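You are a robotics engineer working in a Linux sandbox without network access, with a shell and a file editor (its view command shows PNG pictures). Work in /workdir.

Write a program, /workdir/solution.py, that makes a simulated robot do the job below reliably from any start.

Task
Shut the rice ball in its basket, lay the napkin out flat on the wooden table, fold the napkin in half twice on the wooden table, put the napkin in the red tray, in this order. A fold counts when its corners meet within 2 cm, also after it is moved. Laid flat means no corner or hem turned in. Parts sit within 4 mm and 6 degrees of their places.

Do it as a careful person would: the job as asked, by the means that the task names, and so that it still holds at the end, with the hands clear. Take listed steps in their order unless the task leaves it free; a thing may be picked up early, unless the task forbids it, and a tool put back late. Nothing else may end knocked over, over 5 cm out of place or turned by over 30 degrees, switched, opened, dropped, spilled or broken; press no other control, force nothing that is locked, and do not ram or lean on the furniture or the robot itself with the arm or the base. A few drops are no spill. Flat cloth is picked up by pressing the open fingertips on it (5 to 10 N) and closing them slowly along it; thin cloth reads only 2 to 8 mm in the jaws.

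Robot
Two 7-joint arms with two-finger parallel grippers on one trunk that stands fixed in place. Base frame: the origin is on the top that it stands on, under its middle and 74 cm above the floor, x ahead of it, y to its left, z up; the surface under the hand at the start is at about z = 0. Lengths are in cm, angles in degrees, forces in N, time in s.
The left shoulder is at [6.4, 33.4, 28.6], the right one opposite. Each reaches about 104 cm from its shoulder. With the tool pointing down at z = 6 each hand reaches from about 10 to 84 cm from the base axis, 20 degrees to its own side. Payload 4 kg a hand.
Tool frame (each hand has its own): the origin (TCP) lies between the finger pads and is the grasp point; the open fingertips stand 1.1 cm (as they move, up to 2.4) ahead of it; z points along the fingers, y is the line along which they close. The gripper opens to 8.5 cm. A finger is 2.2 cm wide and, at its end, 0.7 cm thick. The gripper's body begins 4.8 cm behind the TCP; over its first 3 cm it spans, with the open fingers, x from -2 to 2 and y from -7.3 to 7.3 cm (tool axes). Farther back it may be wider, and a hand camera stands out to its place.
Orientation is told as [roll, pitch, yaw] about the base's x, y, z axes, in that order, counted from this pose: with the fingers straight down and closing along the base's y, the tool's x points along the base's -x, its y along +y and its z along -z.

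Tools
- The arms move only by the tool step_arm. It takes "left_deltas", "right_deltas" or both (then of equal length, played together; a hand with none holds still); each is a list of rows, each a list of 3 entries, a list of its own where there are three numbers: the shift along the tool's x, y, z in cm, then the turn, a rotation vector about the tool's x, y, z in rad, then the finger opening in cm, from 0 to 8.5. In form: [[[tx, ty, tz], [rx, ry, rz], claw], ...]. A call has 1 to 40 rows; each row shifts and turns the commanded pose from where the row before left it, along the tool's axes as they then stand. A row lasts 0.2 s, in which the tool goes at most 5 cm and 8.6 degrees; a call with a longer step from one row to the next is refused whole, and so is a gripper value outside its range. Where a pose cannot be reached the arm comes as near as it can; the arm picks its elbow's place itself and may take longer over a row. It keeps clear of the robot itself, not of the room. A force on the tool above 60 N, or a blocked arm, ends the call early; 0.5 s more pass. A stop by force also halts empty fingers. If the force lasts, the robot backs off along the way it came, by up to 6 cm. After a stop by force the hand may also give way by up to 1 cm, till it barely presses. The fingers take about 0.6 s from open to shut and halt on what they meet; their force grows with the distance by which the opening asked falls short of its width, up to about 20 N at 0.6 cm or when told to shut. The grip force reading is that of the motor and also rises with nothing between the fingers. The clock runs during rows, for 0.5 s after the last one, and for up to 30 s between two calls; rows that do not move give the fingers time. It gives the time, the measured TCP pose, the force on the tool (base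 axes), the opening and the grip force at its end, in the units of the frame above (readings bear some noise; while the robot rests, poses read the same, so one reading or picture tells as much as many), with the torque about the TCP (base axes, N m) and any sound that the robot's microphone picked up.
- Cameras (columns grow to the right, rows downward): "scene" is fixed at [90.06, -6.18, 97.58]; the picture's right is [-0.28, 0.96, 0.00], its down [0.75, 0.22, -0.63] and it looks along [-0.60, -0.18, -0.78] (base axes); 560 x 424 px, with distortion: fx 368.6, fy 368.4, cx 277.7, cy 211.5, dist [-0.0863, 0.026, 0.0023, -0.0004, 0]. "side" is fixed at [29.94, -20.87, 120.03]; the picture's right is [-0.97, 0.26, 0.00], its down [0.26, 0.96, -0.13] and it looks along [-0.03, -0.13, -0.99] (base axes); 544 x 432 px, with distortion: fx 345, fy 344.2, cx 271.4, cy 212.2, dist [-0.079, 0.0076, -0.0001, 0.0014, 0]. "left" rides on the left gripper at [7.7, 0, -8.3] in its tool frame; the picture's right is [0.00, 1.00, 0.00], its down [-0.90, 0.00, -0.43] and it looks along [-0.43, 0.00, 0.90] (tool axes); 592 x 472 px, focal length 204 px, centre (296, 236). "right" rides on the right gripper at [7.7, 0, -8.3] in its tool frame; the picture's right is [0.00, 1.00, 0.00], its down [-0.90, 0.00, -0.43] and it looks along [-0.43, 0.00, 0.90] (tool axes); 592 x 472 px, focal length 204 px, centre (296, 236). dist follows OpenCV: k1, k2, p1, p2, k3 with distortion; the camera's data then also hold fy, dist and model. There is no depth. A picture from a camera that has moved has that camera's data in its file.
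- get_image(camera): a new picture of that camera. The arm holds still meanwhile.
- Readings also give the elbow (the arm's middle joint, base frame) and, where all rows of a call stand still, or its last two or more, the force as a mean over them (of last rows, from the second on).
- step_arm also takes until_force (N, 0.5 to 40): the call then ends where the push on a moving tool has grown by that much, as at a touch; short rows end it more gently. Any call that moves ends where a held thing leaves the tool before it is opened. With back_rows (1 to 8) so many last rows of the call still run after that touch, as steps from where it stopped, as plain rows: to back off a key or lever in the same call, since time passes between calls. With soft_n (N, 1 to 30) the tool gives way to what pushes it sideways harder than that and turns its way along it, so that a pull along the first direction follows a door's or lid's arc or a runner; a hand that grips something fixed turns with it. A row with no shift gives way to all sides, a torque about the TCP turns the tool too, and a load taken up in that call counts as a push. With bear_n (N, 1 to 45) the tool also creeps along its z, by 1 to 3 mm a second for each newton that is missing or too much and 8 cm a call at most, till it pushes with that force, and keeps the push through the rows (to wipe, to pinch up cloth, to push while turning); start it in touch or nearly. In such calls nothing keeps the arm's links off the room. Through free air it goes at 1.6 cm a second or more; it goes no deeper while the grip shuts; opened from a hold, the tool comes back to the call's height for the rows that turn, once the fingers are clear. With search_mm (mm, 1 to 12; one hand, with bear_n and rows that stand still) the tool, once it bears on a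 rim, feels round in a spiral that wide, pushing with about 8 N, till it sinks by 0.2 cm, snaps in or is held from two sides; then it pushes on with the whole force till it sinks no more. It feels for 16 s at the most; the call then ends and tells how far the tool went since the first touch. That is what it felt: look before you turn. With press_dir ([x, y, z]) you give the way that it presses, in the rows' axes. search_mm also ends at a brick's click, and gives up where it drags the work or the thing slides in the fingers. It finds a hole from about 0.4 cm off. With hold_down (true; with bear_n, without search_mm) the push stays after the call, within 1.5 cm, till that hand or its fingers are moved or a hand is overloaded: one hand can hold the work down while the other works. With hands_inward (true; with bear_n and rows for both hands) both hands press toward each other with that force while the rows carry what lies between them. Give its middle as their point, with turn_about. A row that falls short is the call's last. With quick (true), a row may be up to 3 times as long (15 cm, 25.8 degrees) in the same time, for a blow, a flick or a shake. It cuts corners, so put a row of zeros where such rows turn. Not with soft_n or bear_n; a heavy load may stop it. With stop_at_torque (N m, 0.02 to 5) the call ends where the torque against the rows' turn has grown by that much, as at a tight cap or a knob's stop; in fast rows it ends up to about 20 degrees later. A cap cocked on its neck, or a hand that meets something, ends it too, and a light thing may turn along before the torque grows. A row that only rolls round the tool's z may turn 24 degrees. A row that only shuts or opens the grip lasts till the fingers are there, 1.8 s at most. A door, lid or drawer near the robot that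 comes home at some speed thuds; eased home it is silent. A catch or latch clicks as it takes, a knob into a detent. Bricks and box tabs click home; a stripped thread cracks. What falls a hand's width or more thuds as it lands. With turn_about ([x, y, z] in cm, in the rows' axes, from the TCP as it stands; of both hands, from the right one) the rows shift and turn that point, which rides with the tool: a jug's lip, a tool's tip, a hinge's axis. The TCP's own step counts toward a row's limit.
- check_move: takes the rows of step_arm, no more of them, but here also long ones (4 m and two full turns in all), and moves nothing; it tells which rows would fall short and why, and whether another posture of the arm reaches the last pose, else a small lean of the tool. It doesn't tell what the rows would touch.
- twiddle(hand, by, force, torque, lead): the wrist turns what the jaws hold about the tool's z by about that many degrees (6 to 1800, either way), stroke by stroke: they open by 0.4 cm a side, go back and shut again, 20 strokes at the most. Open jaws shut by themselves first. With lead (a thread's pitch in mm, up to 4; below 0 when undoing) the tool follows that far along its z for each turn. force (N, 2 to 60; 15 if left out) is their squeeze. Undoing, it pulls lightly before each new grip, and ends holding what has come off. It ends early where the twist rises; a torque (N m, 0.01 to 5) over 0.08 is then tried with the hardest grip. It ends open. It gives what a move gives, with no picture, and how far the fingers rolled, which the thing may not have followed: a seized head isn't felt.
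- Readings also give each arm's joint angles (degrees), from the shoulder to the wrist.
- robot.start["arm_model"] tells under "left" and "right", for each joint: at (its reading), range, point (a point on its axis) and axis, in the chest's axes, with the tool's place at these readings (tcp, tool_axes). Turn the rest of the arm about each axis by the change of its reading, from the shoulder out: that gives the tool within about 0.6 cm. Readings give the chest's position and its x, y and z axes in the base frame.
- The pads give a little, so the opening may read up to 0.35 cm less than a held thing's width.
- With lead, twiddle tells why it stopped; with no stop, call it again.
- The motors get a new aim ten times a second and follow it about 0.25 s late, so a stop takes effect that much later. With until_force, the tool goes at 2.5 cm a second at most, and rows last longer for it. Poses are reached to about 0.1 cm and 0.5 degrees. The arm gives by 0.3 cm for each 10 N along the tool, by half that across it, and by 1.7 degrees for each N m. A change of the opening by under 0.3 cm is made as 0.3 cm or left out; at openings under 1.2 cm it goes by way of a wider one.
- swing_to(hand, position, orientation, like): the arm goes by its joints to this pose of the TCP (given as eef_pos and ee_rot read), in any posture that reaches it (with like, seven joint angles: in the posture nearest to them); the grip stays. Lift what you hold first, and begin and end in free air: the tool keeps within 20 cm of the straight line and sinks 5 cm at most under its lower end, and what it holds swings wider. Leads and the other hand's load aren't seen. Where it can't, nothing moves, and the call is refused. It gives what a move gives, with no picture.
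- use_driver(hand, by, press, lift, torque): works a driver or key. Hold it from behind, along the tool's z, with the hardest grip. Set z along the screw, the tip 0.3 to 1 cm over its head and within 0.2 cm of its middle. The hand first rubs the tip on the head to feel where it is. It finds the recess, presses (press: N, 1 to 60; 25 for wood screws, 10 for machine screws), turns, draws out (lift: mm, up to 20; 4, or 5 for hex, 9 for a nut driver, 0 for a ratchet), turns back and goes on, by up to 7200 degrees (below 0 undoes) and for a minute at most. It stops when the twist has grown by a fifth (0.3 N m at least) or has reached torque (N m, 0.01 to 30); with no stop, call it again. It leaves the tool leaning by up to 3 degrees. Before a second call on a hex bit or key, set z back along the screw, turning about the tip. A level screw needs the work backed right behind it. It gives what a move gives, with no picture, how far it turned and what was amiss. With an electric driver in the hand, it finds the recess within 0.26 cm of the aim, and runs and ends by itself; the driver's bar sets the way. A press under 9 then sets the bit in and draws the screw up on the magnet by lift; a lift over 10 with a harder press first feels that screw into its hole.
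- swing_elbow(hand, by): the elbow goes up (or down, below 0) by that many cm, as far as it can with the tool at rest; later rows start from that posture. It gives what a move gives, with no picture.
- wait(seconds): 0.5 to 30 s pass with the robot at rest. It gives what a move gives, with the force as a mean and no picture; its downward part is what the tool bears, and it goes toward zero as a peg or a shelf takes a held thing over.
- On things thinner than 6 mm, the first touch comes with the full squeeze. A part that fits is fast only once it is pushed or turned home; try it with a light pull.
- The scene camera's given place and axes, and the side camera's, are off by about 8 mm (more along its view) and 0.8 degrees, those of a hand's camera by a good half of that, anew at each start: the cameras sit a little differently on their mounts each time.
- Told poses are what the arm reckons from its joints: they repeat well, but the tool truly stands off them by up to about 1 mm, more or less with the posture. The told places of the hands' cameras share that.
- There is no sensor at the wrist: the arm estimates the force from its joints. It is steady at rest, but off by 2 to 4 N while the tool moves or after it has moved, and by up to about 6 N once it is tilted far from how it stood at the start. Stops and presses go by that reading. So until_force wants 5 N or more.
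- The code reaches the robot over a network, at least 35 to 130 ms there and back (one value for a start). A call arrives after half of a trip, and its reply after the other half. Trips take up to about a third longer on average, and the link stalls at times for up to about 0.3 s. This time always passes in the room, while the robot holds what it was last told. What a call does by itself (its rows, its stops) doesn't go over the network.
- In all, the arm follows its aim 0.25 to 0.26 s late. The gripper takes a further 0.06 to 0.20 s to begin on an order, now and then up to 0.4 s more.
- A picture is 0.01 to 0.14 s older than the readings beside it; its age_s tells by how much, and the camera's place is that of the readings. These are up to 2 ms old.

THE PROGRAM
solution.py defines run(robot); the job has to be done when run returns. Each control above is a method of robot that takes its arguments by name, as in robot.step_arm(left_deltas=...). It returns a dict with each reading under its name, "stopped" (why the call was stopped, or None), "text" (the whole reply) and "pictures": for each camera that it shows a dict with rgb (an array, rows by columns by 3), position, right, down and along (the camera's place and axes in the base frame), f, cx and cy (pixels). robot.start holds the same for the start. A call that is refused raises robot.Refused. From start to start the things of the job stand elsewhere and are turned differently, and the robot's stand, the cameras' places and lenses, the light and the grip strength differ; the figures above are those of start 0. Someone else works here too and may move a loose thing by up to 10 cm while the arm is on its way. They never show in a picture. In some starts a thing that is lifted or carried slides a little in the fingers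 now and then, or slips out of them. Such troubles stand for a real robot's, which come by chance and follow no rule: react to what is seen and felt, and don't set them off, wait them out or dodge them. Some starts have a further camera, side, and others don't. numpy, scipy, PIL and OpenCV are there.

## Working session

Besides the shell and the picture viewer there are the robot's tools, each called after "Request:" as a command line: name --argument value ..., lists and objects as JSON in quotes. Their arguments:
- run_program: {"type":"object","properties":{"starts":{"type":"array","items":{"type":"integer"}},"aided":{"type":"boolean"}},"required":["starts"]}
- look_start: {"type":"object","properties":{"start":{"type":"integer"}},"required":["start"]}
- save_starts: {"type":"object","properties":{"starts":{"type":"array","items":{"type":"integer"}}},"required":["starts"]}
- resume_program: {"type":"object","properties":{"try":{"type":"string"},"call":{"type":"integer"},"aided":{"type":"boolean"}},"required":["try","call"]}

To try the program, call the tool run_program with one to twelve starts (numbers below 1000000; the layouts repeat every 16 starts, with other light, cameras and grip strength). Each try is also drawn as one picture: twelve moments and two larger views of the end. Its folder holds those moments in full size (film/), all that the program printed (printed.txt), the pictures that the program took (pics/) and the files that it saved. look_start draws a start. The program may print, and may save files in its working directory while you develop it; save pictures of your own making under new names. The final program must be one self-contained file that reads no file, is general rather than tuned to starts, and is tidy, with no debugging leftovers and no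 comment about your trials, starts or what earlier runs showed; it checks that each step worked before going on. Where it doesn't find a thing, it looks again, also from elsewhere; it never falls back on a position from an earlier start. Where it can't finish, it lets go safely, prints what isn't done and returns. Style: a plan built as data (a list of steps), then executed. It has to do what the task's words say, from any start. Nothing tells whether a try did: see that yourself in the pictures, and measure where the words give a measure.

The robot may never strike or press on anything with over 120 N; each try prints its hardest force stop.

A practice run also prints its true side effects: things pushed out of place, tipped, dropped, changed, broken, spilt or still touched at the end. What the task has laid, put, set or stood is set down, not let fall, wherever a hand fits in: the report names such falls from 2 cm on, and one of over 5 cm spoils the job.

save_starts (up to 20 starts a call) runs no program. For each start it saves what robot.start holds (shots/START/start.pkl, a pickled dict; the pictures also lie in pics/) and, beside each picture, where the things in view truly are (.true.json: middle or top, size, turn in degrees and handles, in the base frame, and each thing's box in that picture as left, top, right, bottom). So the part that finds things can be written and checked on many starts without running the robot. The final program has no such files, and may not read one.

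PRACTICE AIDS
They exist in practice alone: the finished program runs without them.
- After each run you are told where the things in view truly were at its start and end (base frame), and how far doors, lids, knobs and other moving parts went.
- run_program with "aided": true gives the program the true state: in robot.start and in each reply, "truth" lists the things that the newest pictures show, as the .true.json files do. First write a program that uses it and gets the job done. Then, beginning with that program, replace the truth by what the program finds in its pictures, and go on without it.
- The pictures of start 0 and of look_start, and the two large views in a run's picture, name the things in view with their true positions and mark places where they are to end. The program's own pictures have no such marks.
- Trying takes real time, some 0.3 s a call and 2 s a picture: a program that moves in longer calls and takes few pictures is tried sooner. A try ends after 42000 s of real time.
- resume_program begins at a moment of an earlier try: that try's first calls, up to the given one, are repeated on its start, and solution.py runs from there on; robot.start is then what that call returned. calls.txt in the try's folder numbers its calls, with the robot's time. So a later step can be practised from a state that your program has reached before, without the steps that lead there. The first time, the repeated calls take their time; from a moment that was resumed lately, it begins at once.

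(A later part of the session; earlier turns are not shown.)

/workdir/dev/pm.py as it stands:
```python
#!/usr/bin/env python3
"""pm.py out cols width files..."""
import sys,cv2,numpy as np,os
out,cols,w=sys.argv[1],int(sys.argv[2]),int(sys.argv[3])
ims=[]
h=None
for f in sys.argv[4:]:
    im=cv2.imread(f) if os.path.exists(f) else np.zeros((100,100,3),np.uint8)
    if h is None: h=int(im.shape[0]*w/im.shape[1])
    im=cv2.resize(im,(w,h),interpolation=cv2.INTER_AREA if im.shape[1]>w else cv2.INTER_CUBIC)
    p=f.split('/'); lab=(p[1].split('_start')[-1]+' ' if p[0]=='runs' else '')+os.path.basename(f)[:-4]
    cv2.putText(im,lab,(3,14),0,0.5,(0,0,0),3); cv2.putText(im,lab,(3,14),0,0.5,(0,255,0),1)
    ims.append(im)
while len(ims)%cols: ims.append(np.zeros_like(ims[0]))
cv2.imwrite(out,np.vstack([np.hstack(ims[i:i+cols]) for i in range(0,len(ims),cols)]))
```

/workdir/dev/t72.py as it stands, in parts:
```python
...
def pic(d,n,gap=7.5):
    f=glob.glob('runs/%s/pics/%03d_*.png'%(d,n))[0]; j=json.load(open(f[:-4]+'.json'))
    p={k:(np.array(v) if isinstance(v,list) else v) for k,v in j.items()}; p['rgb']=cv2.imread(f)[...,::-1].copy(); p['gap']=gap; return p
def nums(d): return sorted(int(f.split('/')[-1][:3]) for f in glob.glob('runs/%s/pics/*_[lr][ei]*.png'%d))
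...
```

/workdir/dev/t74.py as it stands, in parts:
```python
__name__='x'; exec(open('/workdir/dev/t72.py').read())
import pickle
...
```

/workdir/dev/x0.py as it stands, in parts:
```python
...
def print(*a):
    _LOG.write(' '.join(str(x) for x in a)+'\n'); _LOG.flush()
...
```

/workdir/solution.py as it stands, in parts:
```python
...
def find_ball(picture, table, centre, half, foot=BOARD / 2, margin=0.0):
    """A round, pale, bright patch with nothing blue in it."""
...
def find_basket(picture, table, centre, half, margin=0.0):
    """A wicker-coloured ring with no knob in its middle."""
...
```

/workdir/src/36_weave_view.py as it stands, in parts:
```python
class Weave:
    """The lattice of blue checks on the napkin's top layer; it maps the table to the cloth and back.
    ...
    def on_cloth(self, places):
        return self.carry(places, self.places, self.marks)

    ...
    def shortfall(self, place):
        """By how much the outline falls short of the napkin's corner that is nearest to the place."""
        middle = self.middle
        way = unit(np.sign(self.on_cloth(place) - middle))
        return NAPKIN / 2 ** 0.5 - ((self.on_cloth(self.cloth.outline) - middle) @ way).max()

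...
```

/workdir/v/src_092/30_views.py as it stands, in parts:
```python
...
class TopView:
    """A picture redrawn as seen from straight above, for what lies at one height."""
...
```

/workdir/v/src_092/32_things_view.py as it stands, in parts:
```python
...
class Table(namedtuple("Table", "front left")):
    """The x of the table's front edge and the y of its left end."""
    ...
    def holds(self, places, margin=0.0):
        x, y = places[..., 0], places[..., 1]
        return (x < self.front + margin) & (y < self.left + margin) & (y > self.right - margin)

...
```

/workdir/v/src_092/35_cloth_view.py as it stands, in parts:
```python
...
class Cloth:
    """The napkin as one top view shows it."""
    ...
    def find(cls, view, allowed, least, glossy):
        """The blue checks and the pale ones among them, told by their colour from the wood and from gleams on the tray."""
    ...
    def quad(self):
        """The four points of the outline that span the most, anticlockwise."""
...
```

View /workdir/runs/093_start338/film.png

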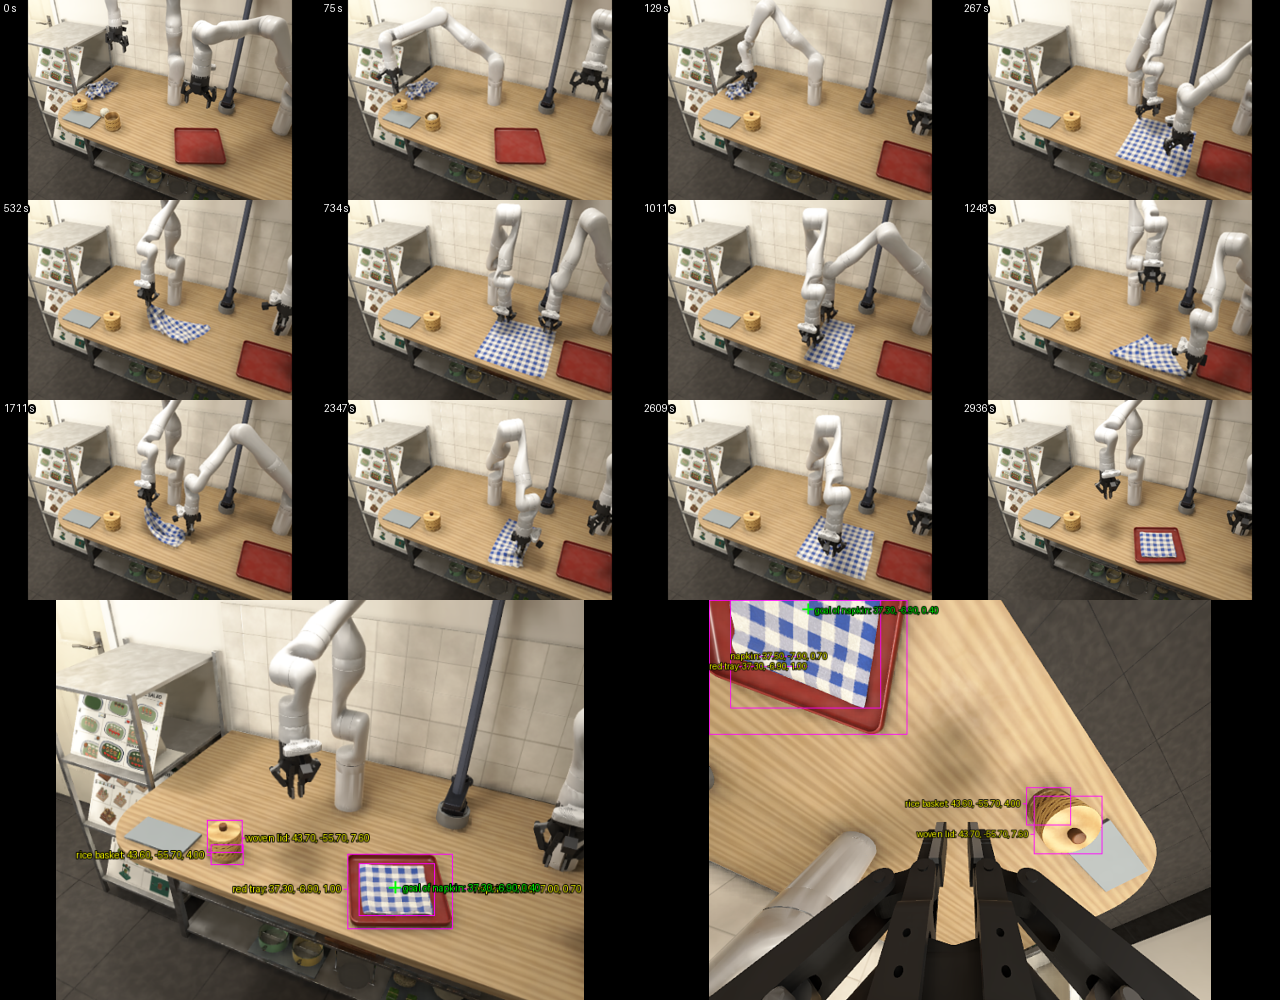

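View /workdir/runs/093_start346/film.png

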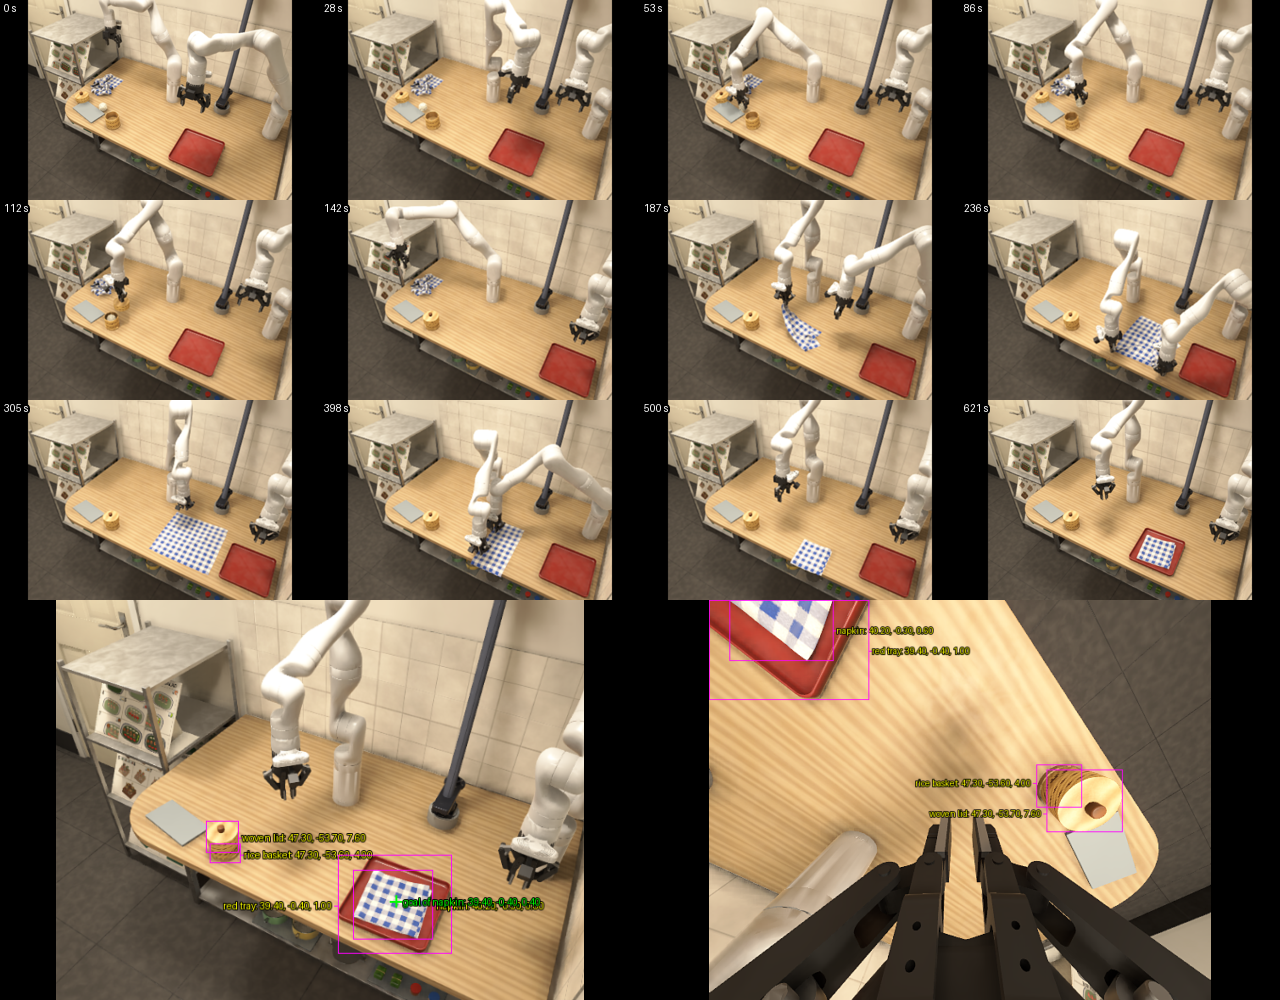

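```bash
cd /workdir && sed -n 1,14p dev/t72.py; ls runs/093_start341/pics | head -6; ls runs/093_start341/film; cat runs/093_start341/pics/$(ls runs/093_start341/pics | grep json | tail -1) | head -c 700
```

```text
exec(open('/workdir/dev/off.py').read())
def pic(d,n,gap=7.5):
    f=glob.glob('runs/%s/pics/%03d_*.png'%(d,n))[0]; j=json.load(open(f[:-4]+'.json'))
    p={k:(np.array(v) if isinstance(v,list) else v) for k,v in j.items()}; p['rgb']=cv2.imread(f)[...,::-1].copy(); p['gap']=gap; return p
def nums(d): return sorted(int(f.split('/')[-1][:3]) for f in glob.glob('runs/%s/pics/*_[lr][ei]*.png'%d))
if __name__=='__main__':
  d='091_start308'; T=Table(56.35,47)
  for n in nums(d):
    if 25<n<130:
        p=pic(d,n)
        if p['position'][2]<30: print(n,np.round(p['position'],1),np.round(T.wood(p),2),find_ball(p,T,np.array([41.5,-86.8]),6.),find_ball(p,T,np.array([41.5,-86.8]),13.))
000_left.json
000_left.png
000_right.json
000_right.png
000_scene.json
000_scene.png
00_0s.png
01_30s.png
02_53s.png
03_76s.png
04_99s.png
05_129s.png
06_163s.png
07_211s.png
08_267s.png
09_343s.png
10_431s.png
11_520s.png
{"position": [35.92, -3.55, 37.83], "right": [-0.0013, -1.0, -0.001], "down": [-0.9359, 0.0008, 0.3524], "along": [-0.3524, 0.0014, -0.9359], "f": 204.5, "cx": 296.0, "cy": 236.0, "age_s": 0.019}
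```

```bash
cd /workdir && mkdir -p v/chk && cat > dev/t89.py <<'E'
exec(open('/workdir/dev/t72.py').read().split("if __name__")[0])
from multiprocessing import Pool
def work(s):
    d='093_start%d'%s; T=Table(51.35 if s==347 else 56.35,47)
    for n in nums(d)[::-1]:
        p=pic(d,n,2.0)
        if abs(p['position'][2]-46)>1.5 or p['position'][1]>3: continue
        view=TopView(p,(T.front-20.5,-7.),26.,.1); al=T.holds(view.grid,-.1)&(view.grid[...,1]<14.3)&(np.linalg.norm(view.grid-(6.4,-33.4),axis=-1)>7)
        c=Cloth.find(view,al,60.,~al)
        if c and c.area>0.8*35**2:
            w=Weave(c); b=abs(w.on_cloth(c.outline)-w.middle); h=b[b.min(1)<15].max(1)
            cv2.imwrite('v/chk/flat%d.png'%s,np.clip(view.rgb,0,255).astype(np.uint8)[...,::-1])
            return s,n,round(c.area/35**2,3),len(w.marks),np.round([w.shortfall(q) for q in c.quad()],1).tolist(),round(17.5-h.min(),1)
if __name__=='__main__':
    for r in Pool(4).map(work,range(336,348)): print(*r)
E
python3 dev/t89.py; python3 dev/pm.py v/m.png 4 480 v/chk/flat3*.png; python3 dev/pm.py v/m2.png 4 480 $(for s in $(seq 336 347); do ls runs/093_start$s/film/11_*; done); python3 dev/pm.py v/m3.png 4 480 $(for s in 341 344 342; do ls runs/093_start$s/film/0[0-3]_*; done)
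```

```text
336 206 1.049 100 [0.2, 0.4, 0.1, 0.5] 0.4
337 192 1.004 100 [0.3, -0.0, 0.3, 0.6] 0.2
338 997 1.036 100 [0.6, 0.1, 1.1, 0.0] 0.6
339 550 1.025 99 [0.3, -0.1, 0.3, 0.2] 0.6
340 328 1.013 99 [0.2, 0.3, 0.9, -0.1] 0.4
341 156 0.975 100 [0.2, 0.4, 0.5, -0.2] 0.3
342 197 1.012 100 [0.4, 0.2, 0.1, 0.9] 0.6
343 177 1.008 100 [0.5, 0.2, 0.3, 0.4] 0.4
344 743 1.051 100 [0.5, 0.2, 0.7, 0.6] 0.4
345 182 1.032 100 [-0.0, 0.2, 0.1, 0.3] 0.2
346 210 1.029 99 [0.4, 0.1, 0.2, 0.4] 0.4
347 286 1.032 99 [0.4, 0.1, 0.4, 0.5] 0.3
```

View /workdir/v/m.png

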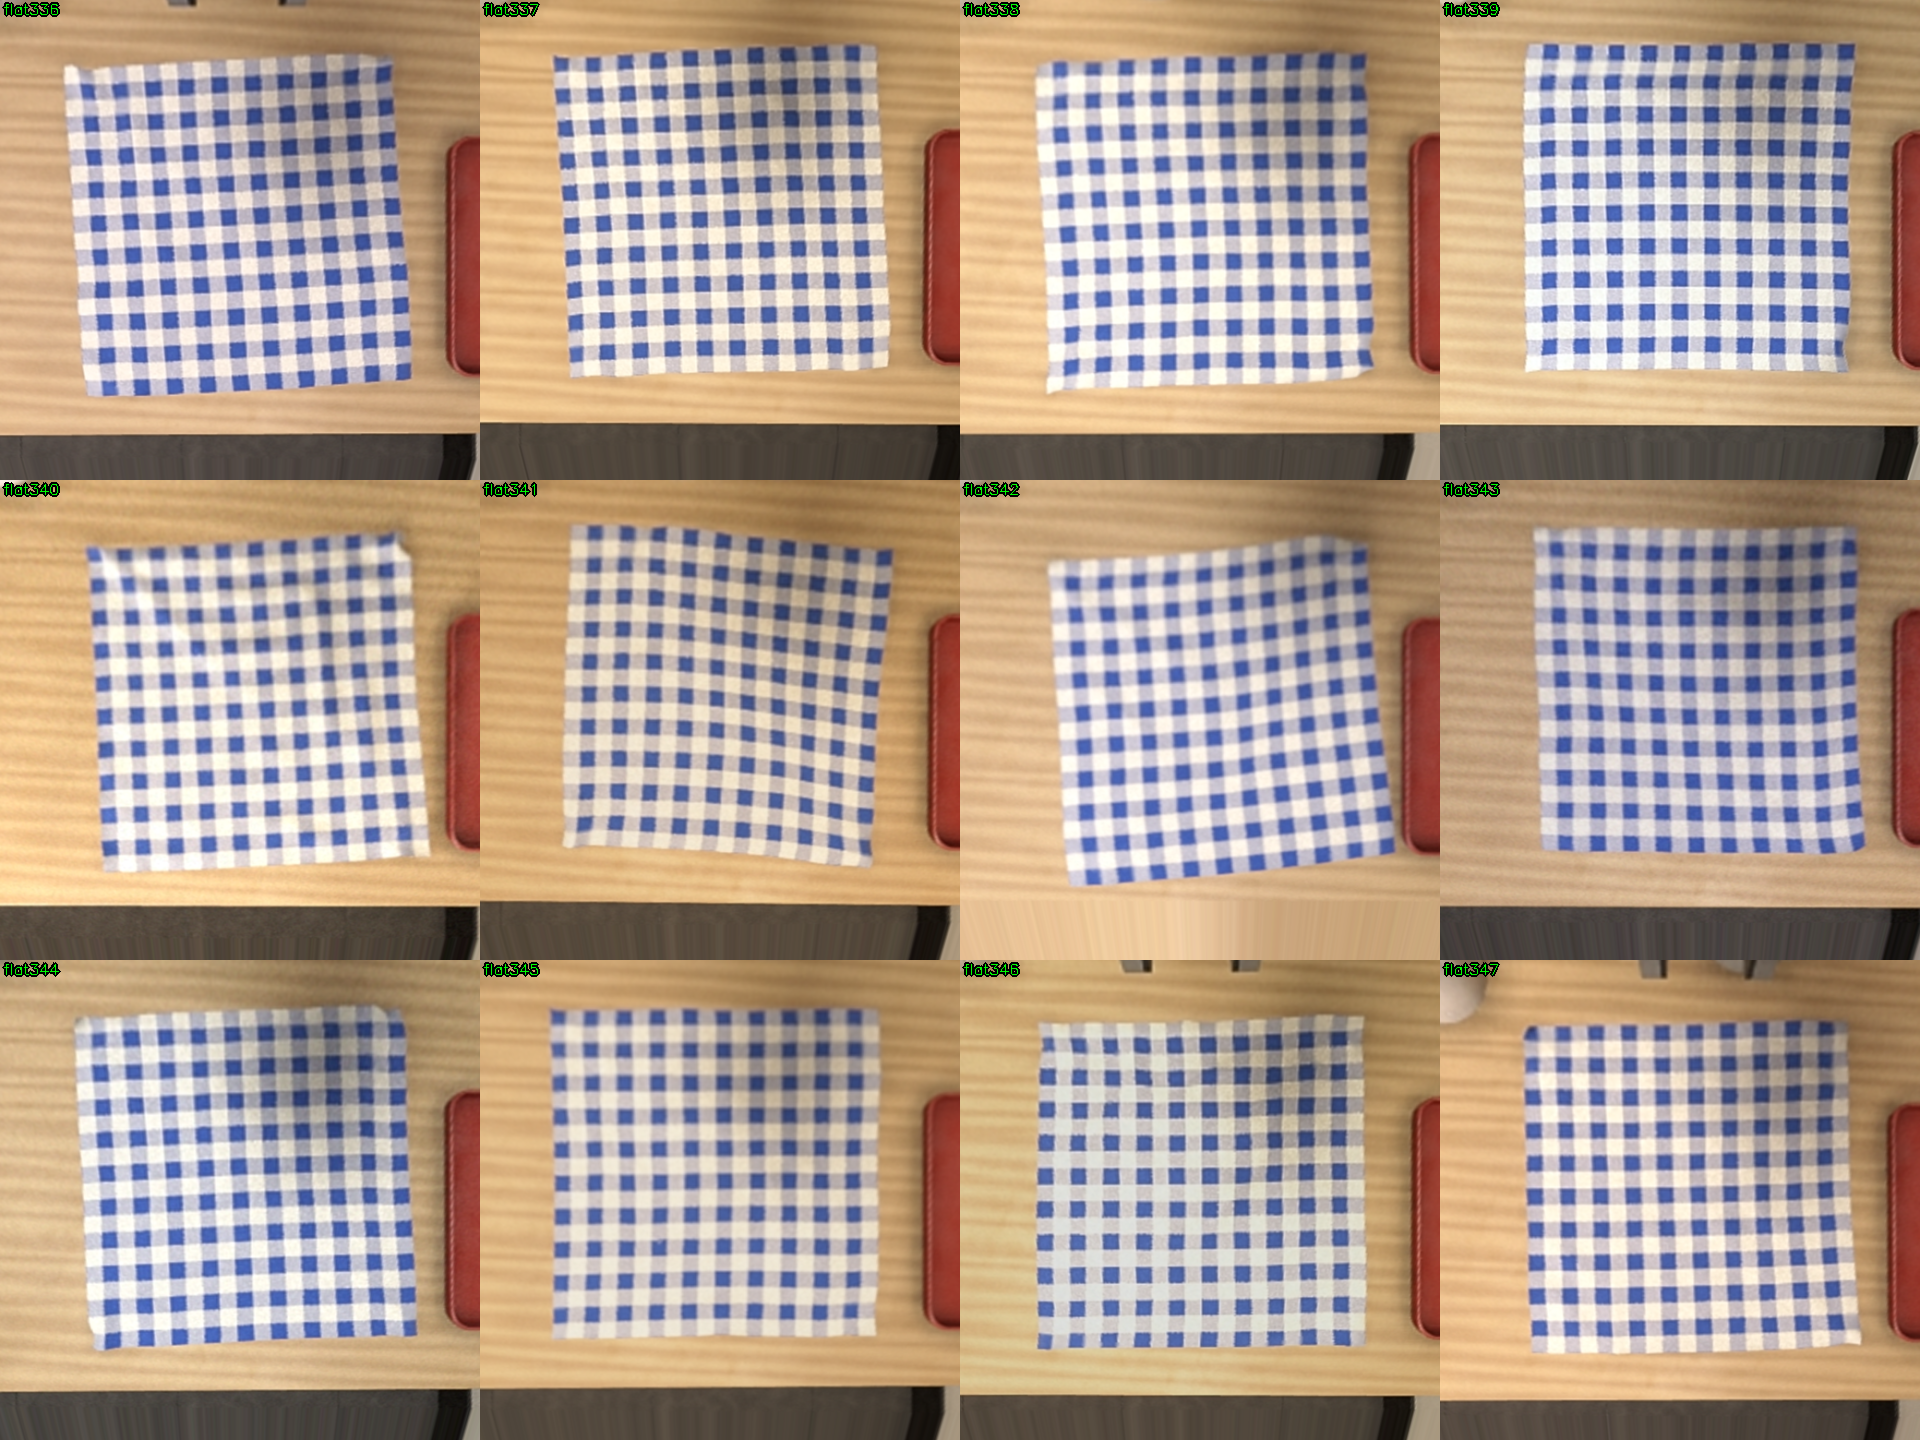

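View /workdir/v/m2.png

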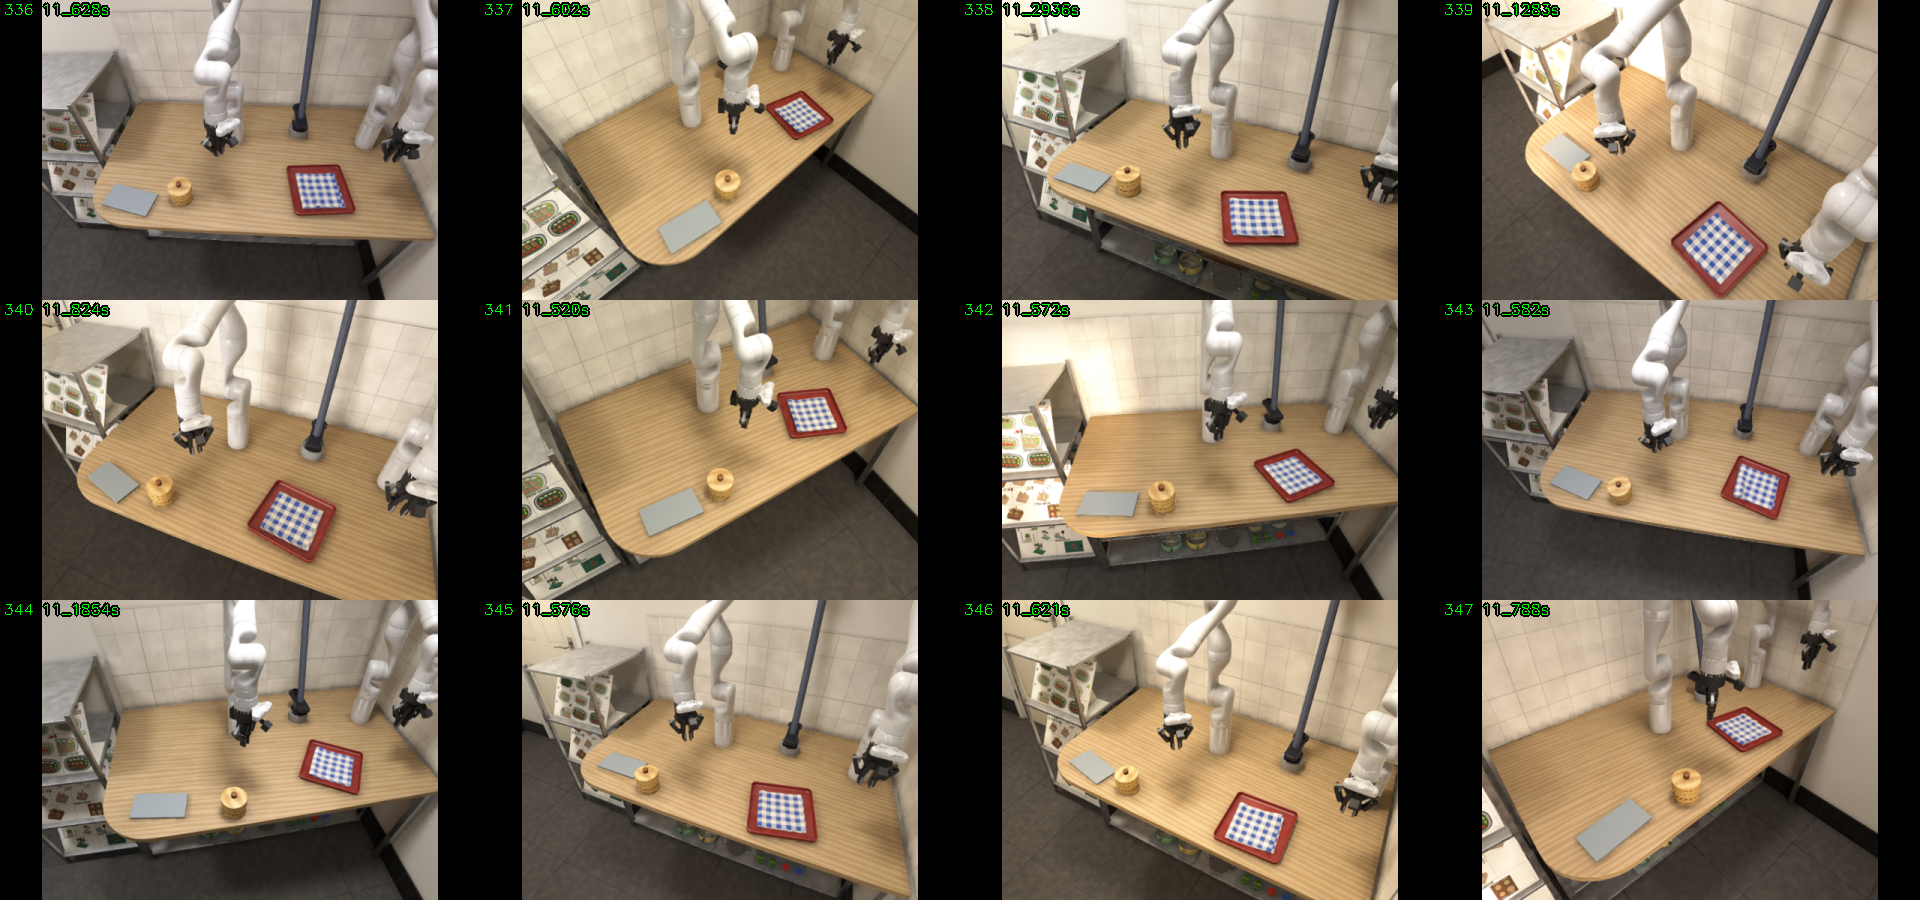

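View /workdir/v/m3.png

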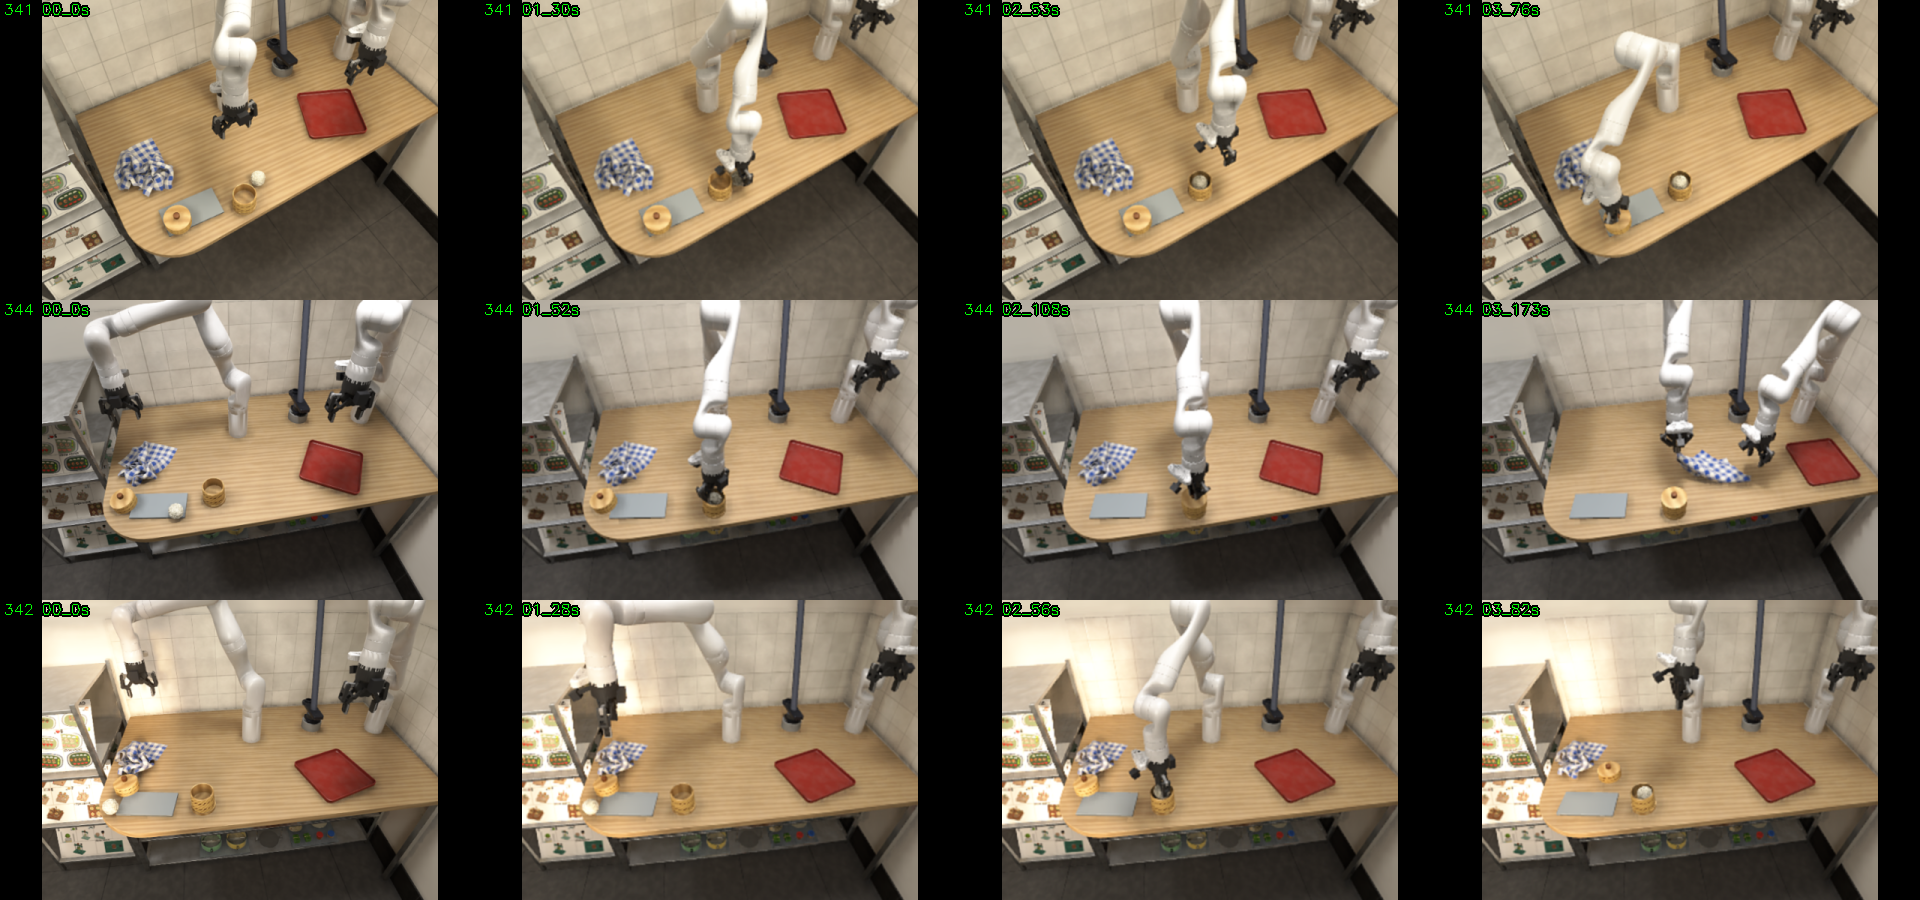

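```bash
cd /workdir && cat > dev/t90.py <<'E'
exec(open('/workdir/dev/t72.py').read().split("if __name__")[0])
T=Table(56.35,47)
for d in sys.argv[1:]:
    print(d); calls={int(l.split()[0]):l.split()[1] for l in open('runs/%s/calls.txt'%d)}
    for n in nums(d):
        if 10<n<85:
            p=pic(d,n)
            if p['position'][1]<-15:
                c=np.array([40.,-62.]); r=lambda x:None if x is None else np.round(x,0).tolist()
                print('  ',n,calls[n],'cam',np.round(p['position']).tolist(),'basket',r(find_basket(p,T,np.array([46.,-48.]),14.)),'ball',r(find_ball(p,T,c,28.)))
E
python3 dev/t90.py 093_start341 093_start344 093_start346 | cut -c1-110 | awk '/^093/{n=0} n++<9'; cmp solution.py v/final_093.py && echo same
```

```text
093_start341
   15 21.7 cam [36.0, -44.0, 44.0] basket [50.0, -52.0] ball [45.0, -42.0]
   18 24.9 cam [50.0, -52.0, 27.0] basket [50.0, -52.0] ball [45.0, -43.0]
   20 29.7 cam [45.0, -43.0, 24.0] basket None ball [45.0, -42.0]
   22 32.1 cam [45.0, -50.0, 23.0] basket [50.0, -51.0] ball [45.0, -43.0]
   37 50.2 cam [50.0, -52.0, 27.0] basket [45.0, -50.0] ball None
   39 52.8 cam [45.0, -50.0, 27.0] basket [45.0, -50.0] ball None
   48 67.0 cam [45.0, -50.0, 27.0] basket [45.0, -50.0] ball [45.0, -50.0]
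   50 69.8 cam [36.0, -44.0, 44.0] basket [45.0, -50.0] ball [46.0, -51.0]
093_start344
   15 23.1 cam [36.0, -44.0, 44.0] basket [49.0, -42.0] ball [49.0, -64.0]
   18 27.9 cam [49.0, -42.0, 27.0] basket [49.0, -42.0] ball None
   20 32.5 cam [49.0, -64.0, 24.0] basket None ball [49.0, -63.0]
   22 35.0 cam [42.0, -68.0, 23.0] basket None ball [50.0, -63.0]
   38 56.9 cam [49.0, -42.0, 27.0] basket [49.0, -42.0] ball None
   46 71.7 cam [49.0, -42.0, 27.0] basket [49.0, -42.0] ball [49.0, -41.0]
   49 74.2 cam [36.0, -44.0, 44.0] basket [49.0, -42.0] ball [51.0, -42.0]
   55 86.8 cam [43.0, -78.0, 44.0] basket None ball [24.0, -73.0]
093_start346
   16 22.9 cam [36.0, -49.0, 44.0] basket [47.0, -54.0] ball [39.0, -68.0]
   19 28.5 cam [46.0, -53.0, 27.0] basket [47.0, -54.0] ball None
   21 34.9 cam [36.0, -49.0, 44.0] basket [47.0, -54.0] ball [39.0, -68.0]
   28 46.3 cam [43.0, -83.0, 44.0] basket [47.0, -54.0] ball [39.0, -68.0]
   30 48.5 cam [39.0, -68.0, 24.0] basket None ball [39.0, -69.0]
   33 51.6 cam [46.0, -70.0, 23.0] basket [47.0, -53.0] ball [39.0, -68.0]
   48 68.2 cam [47.0, -54.0, 27.0] basket [47.0, -54.0] ball None
   52 74.6 cam [47.0, -53.0, 27.0] basket [48.0, -54.0] ball [39.0, -53.0]
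same
```

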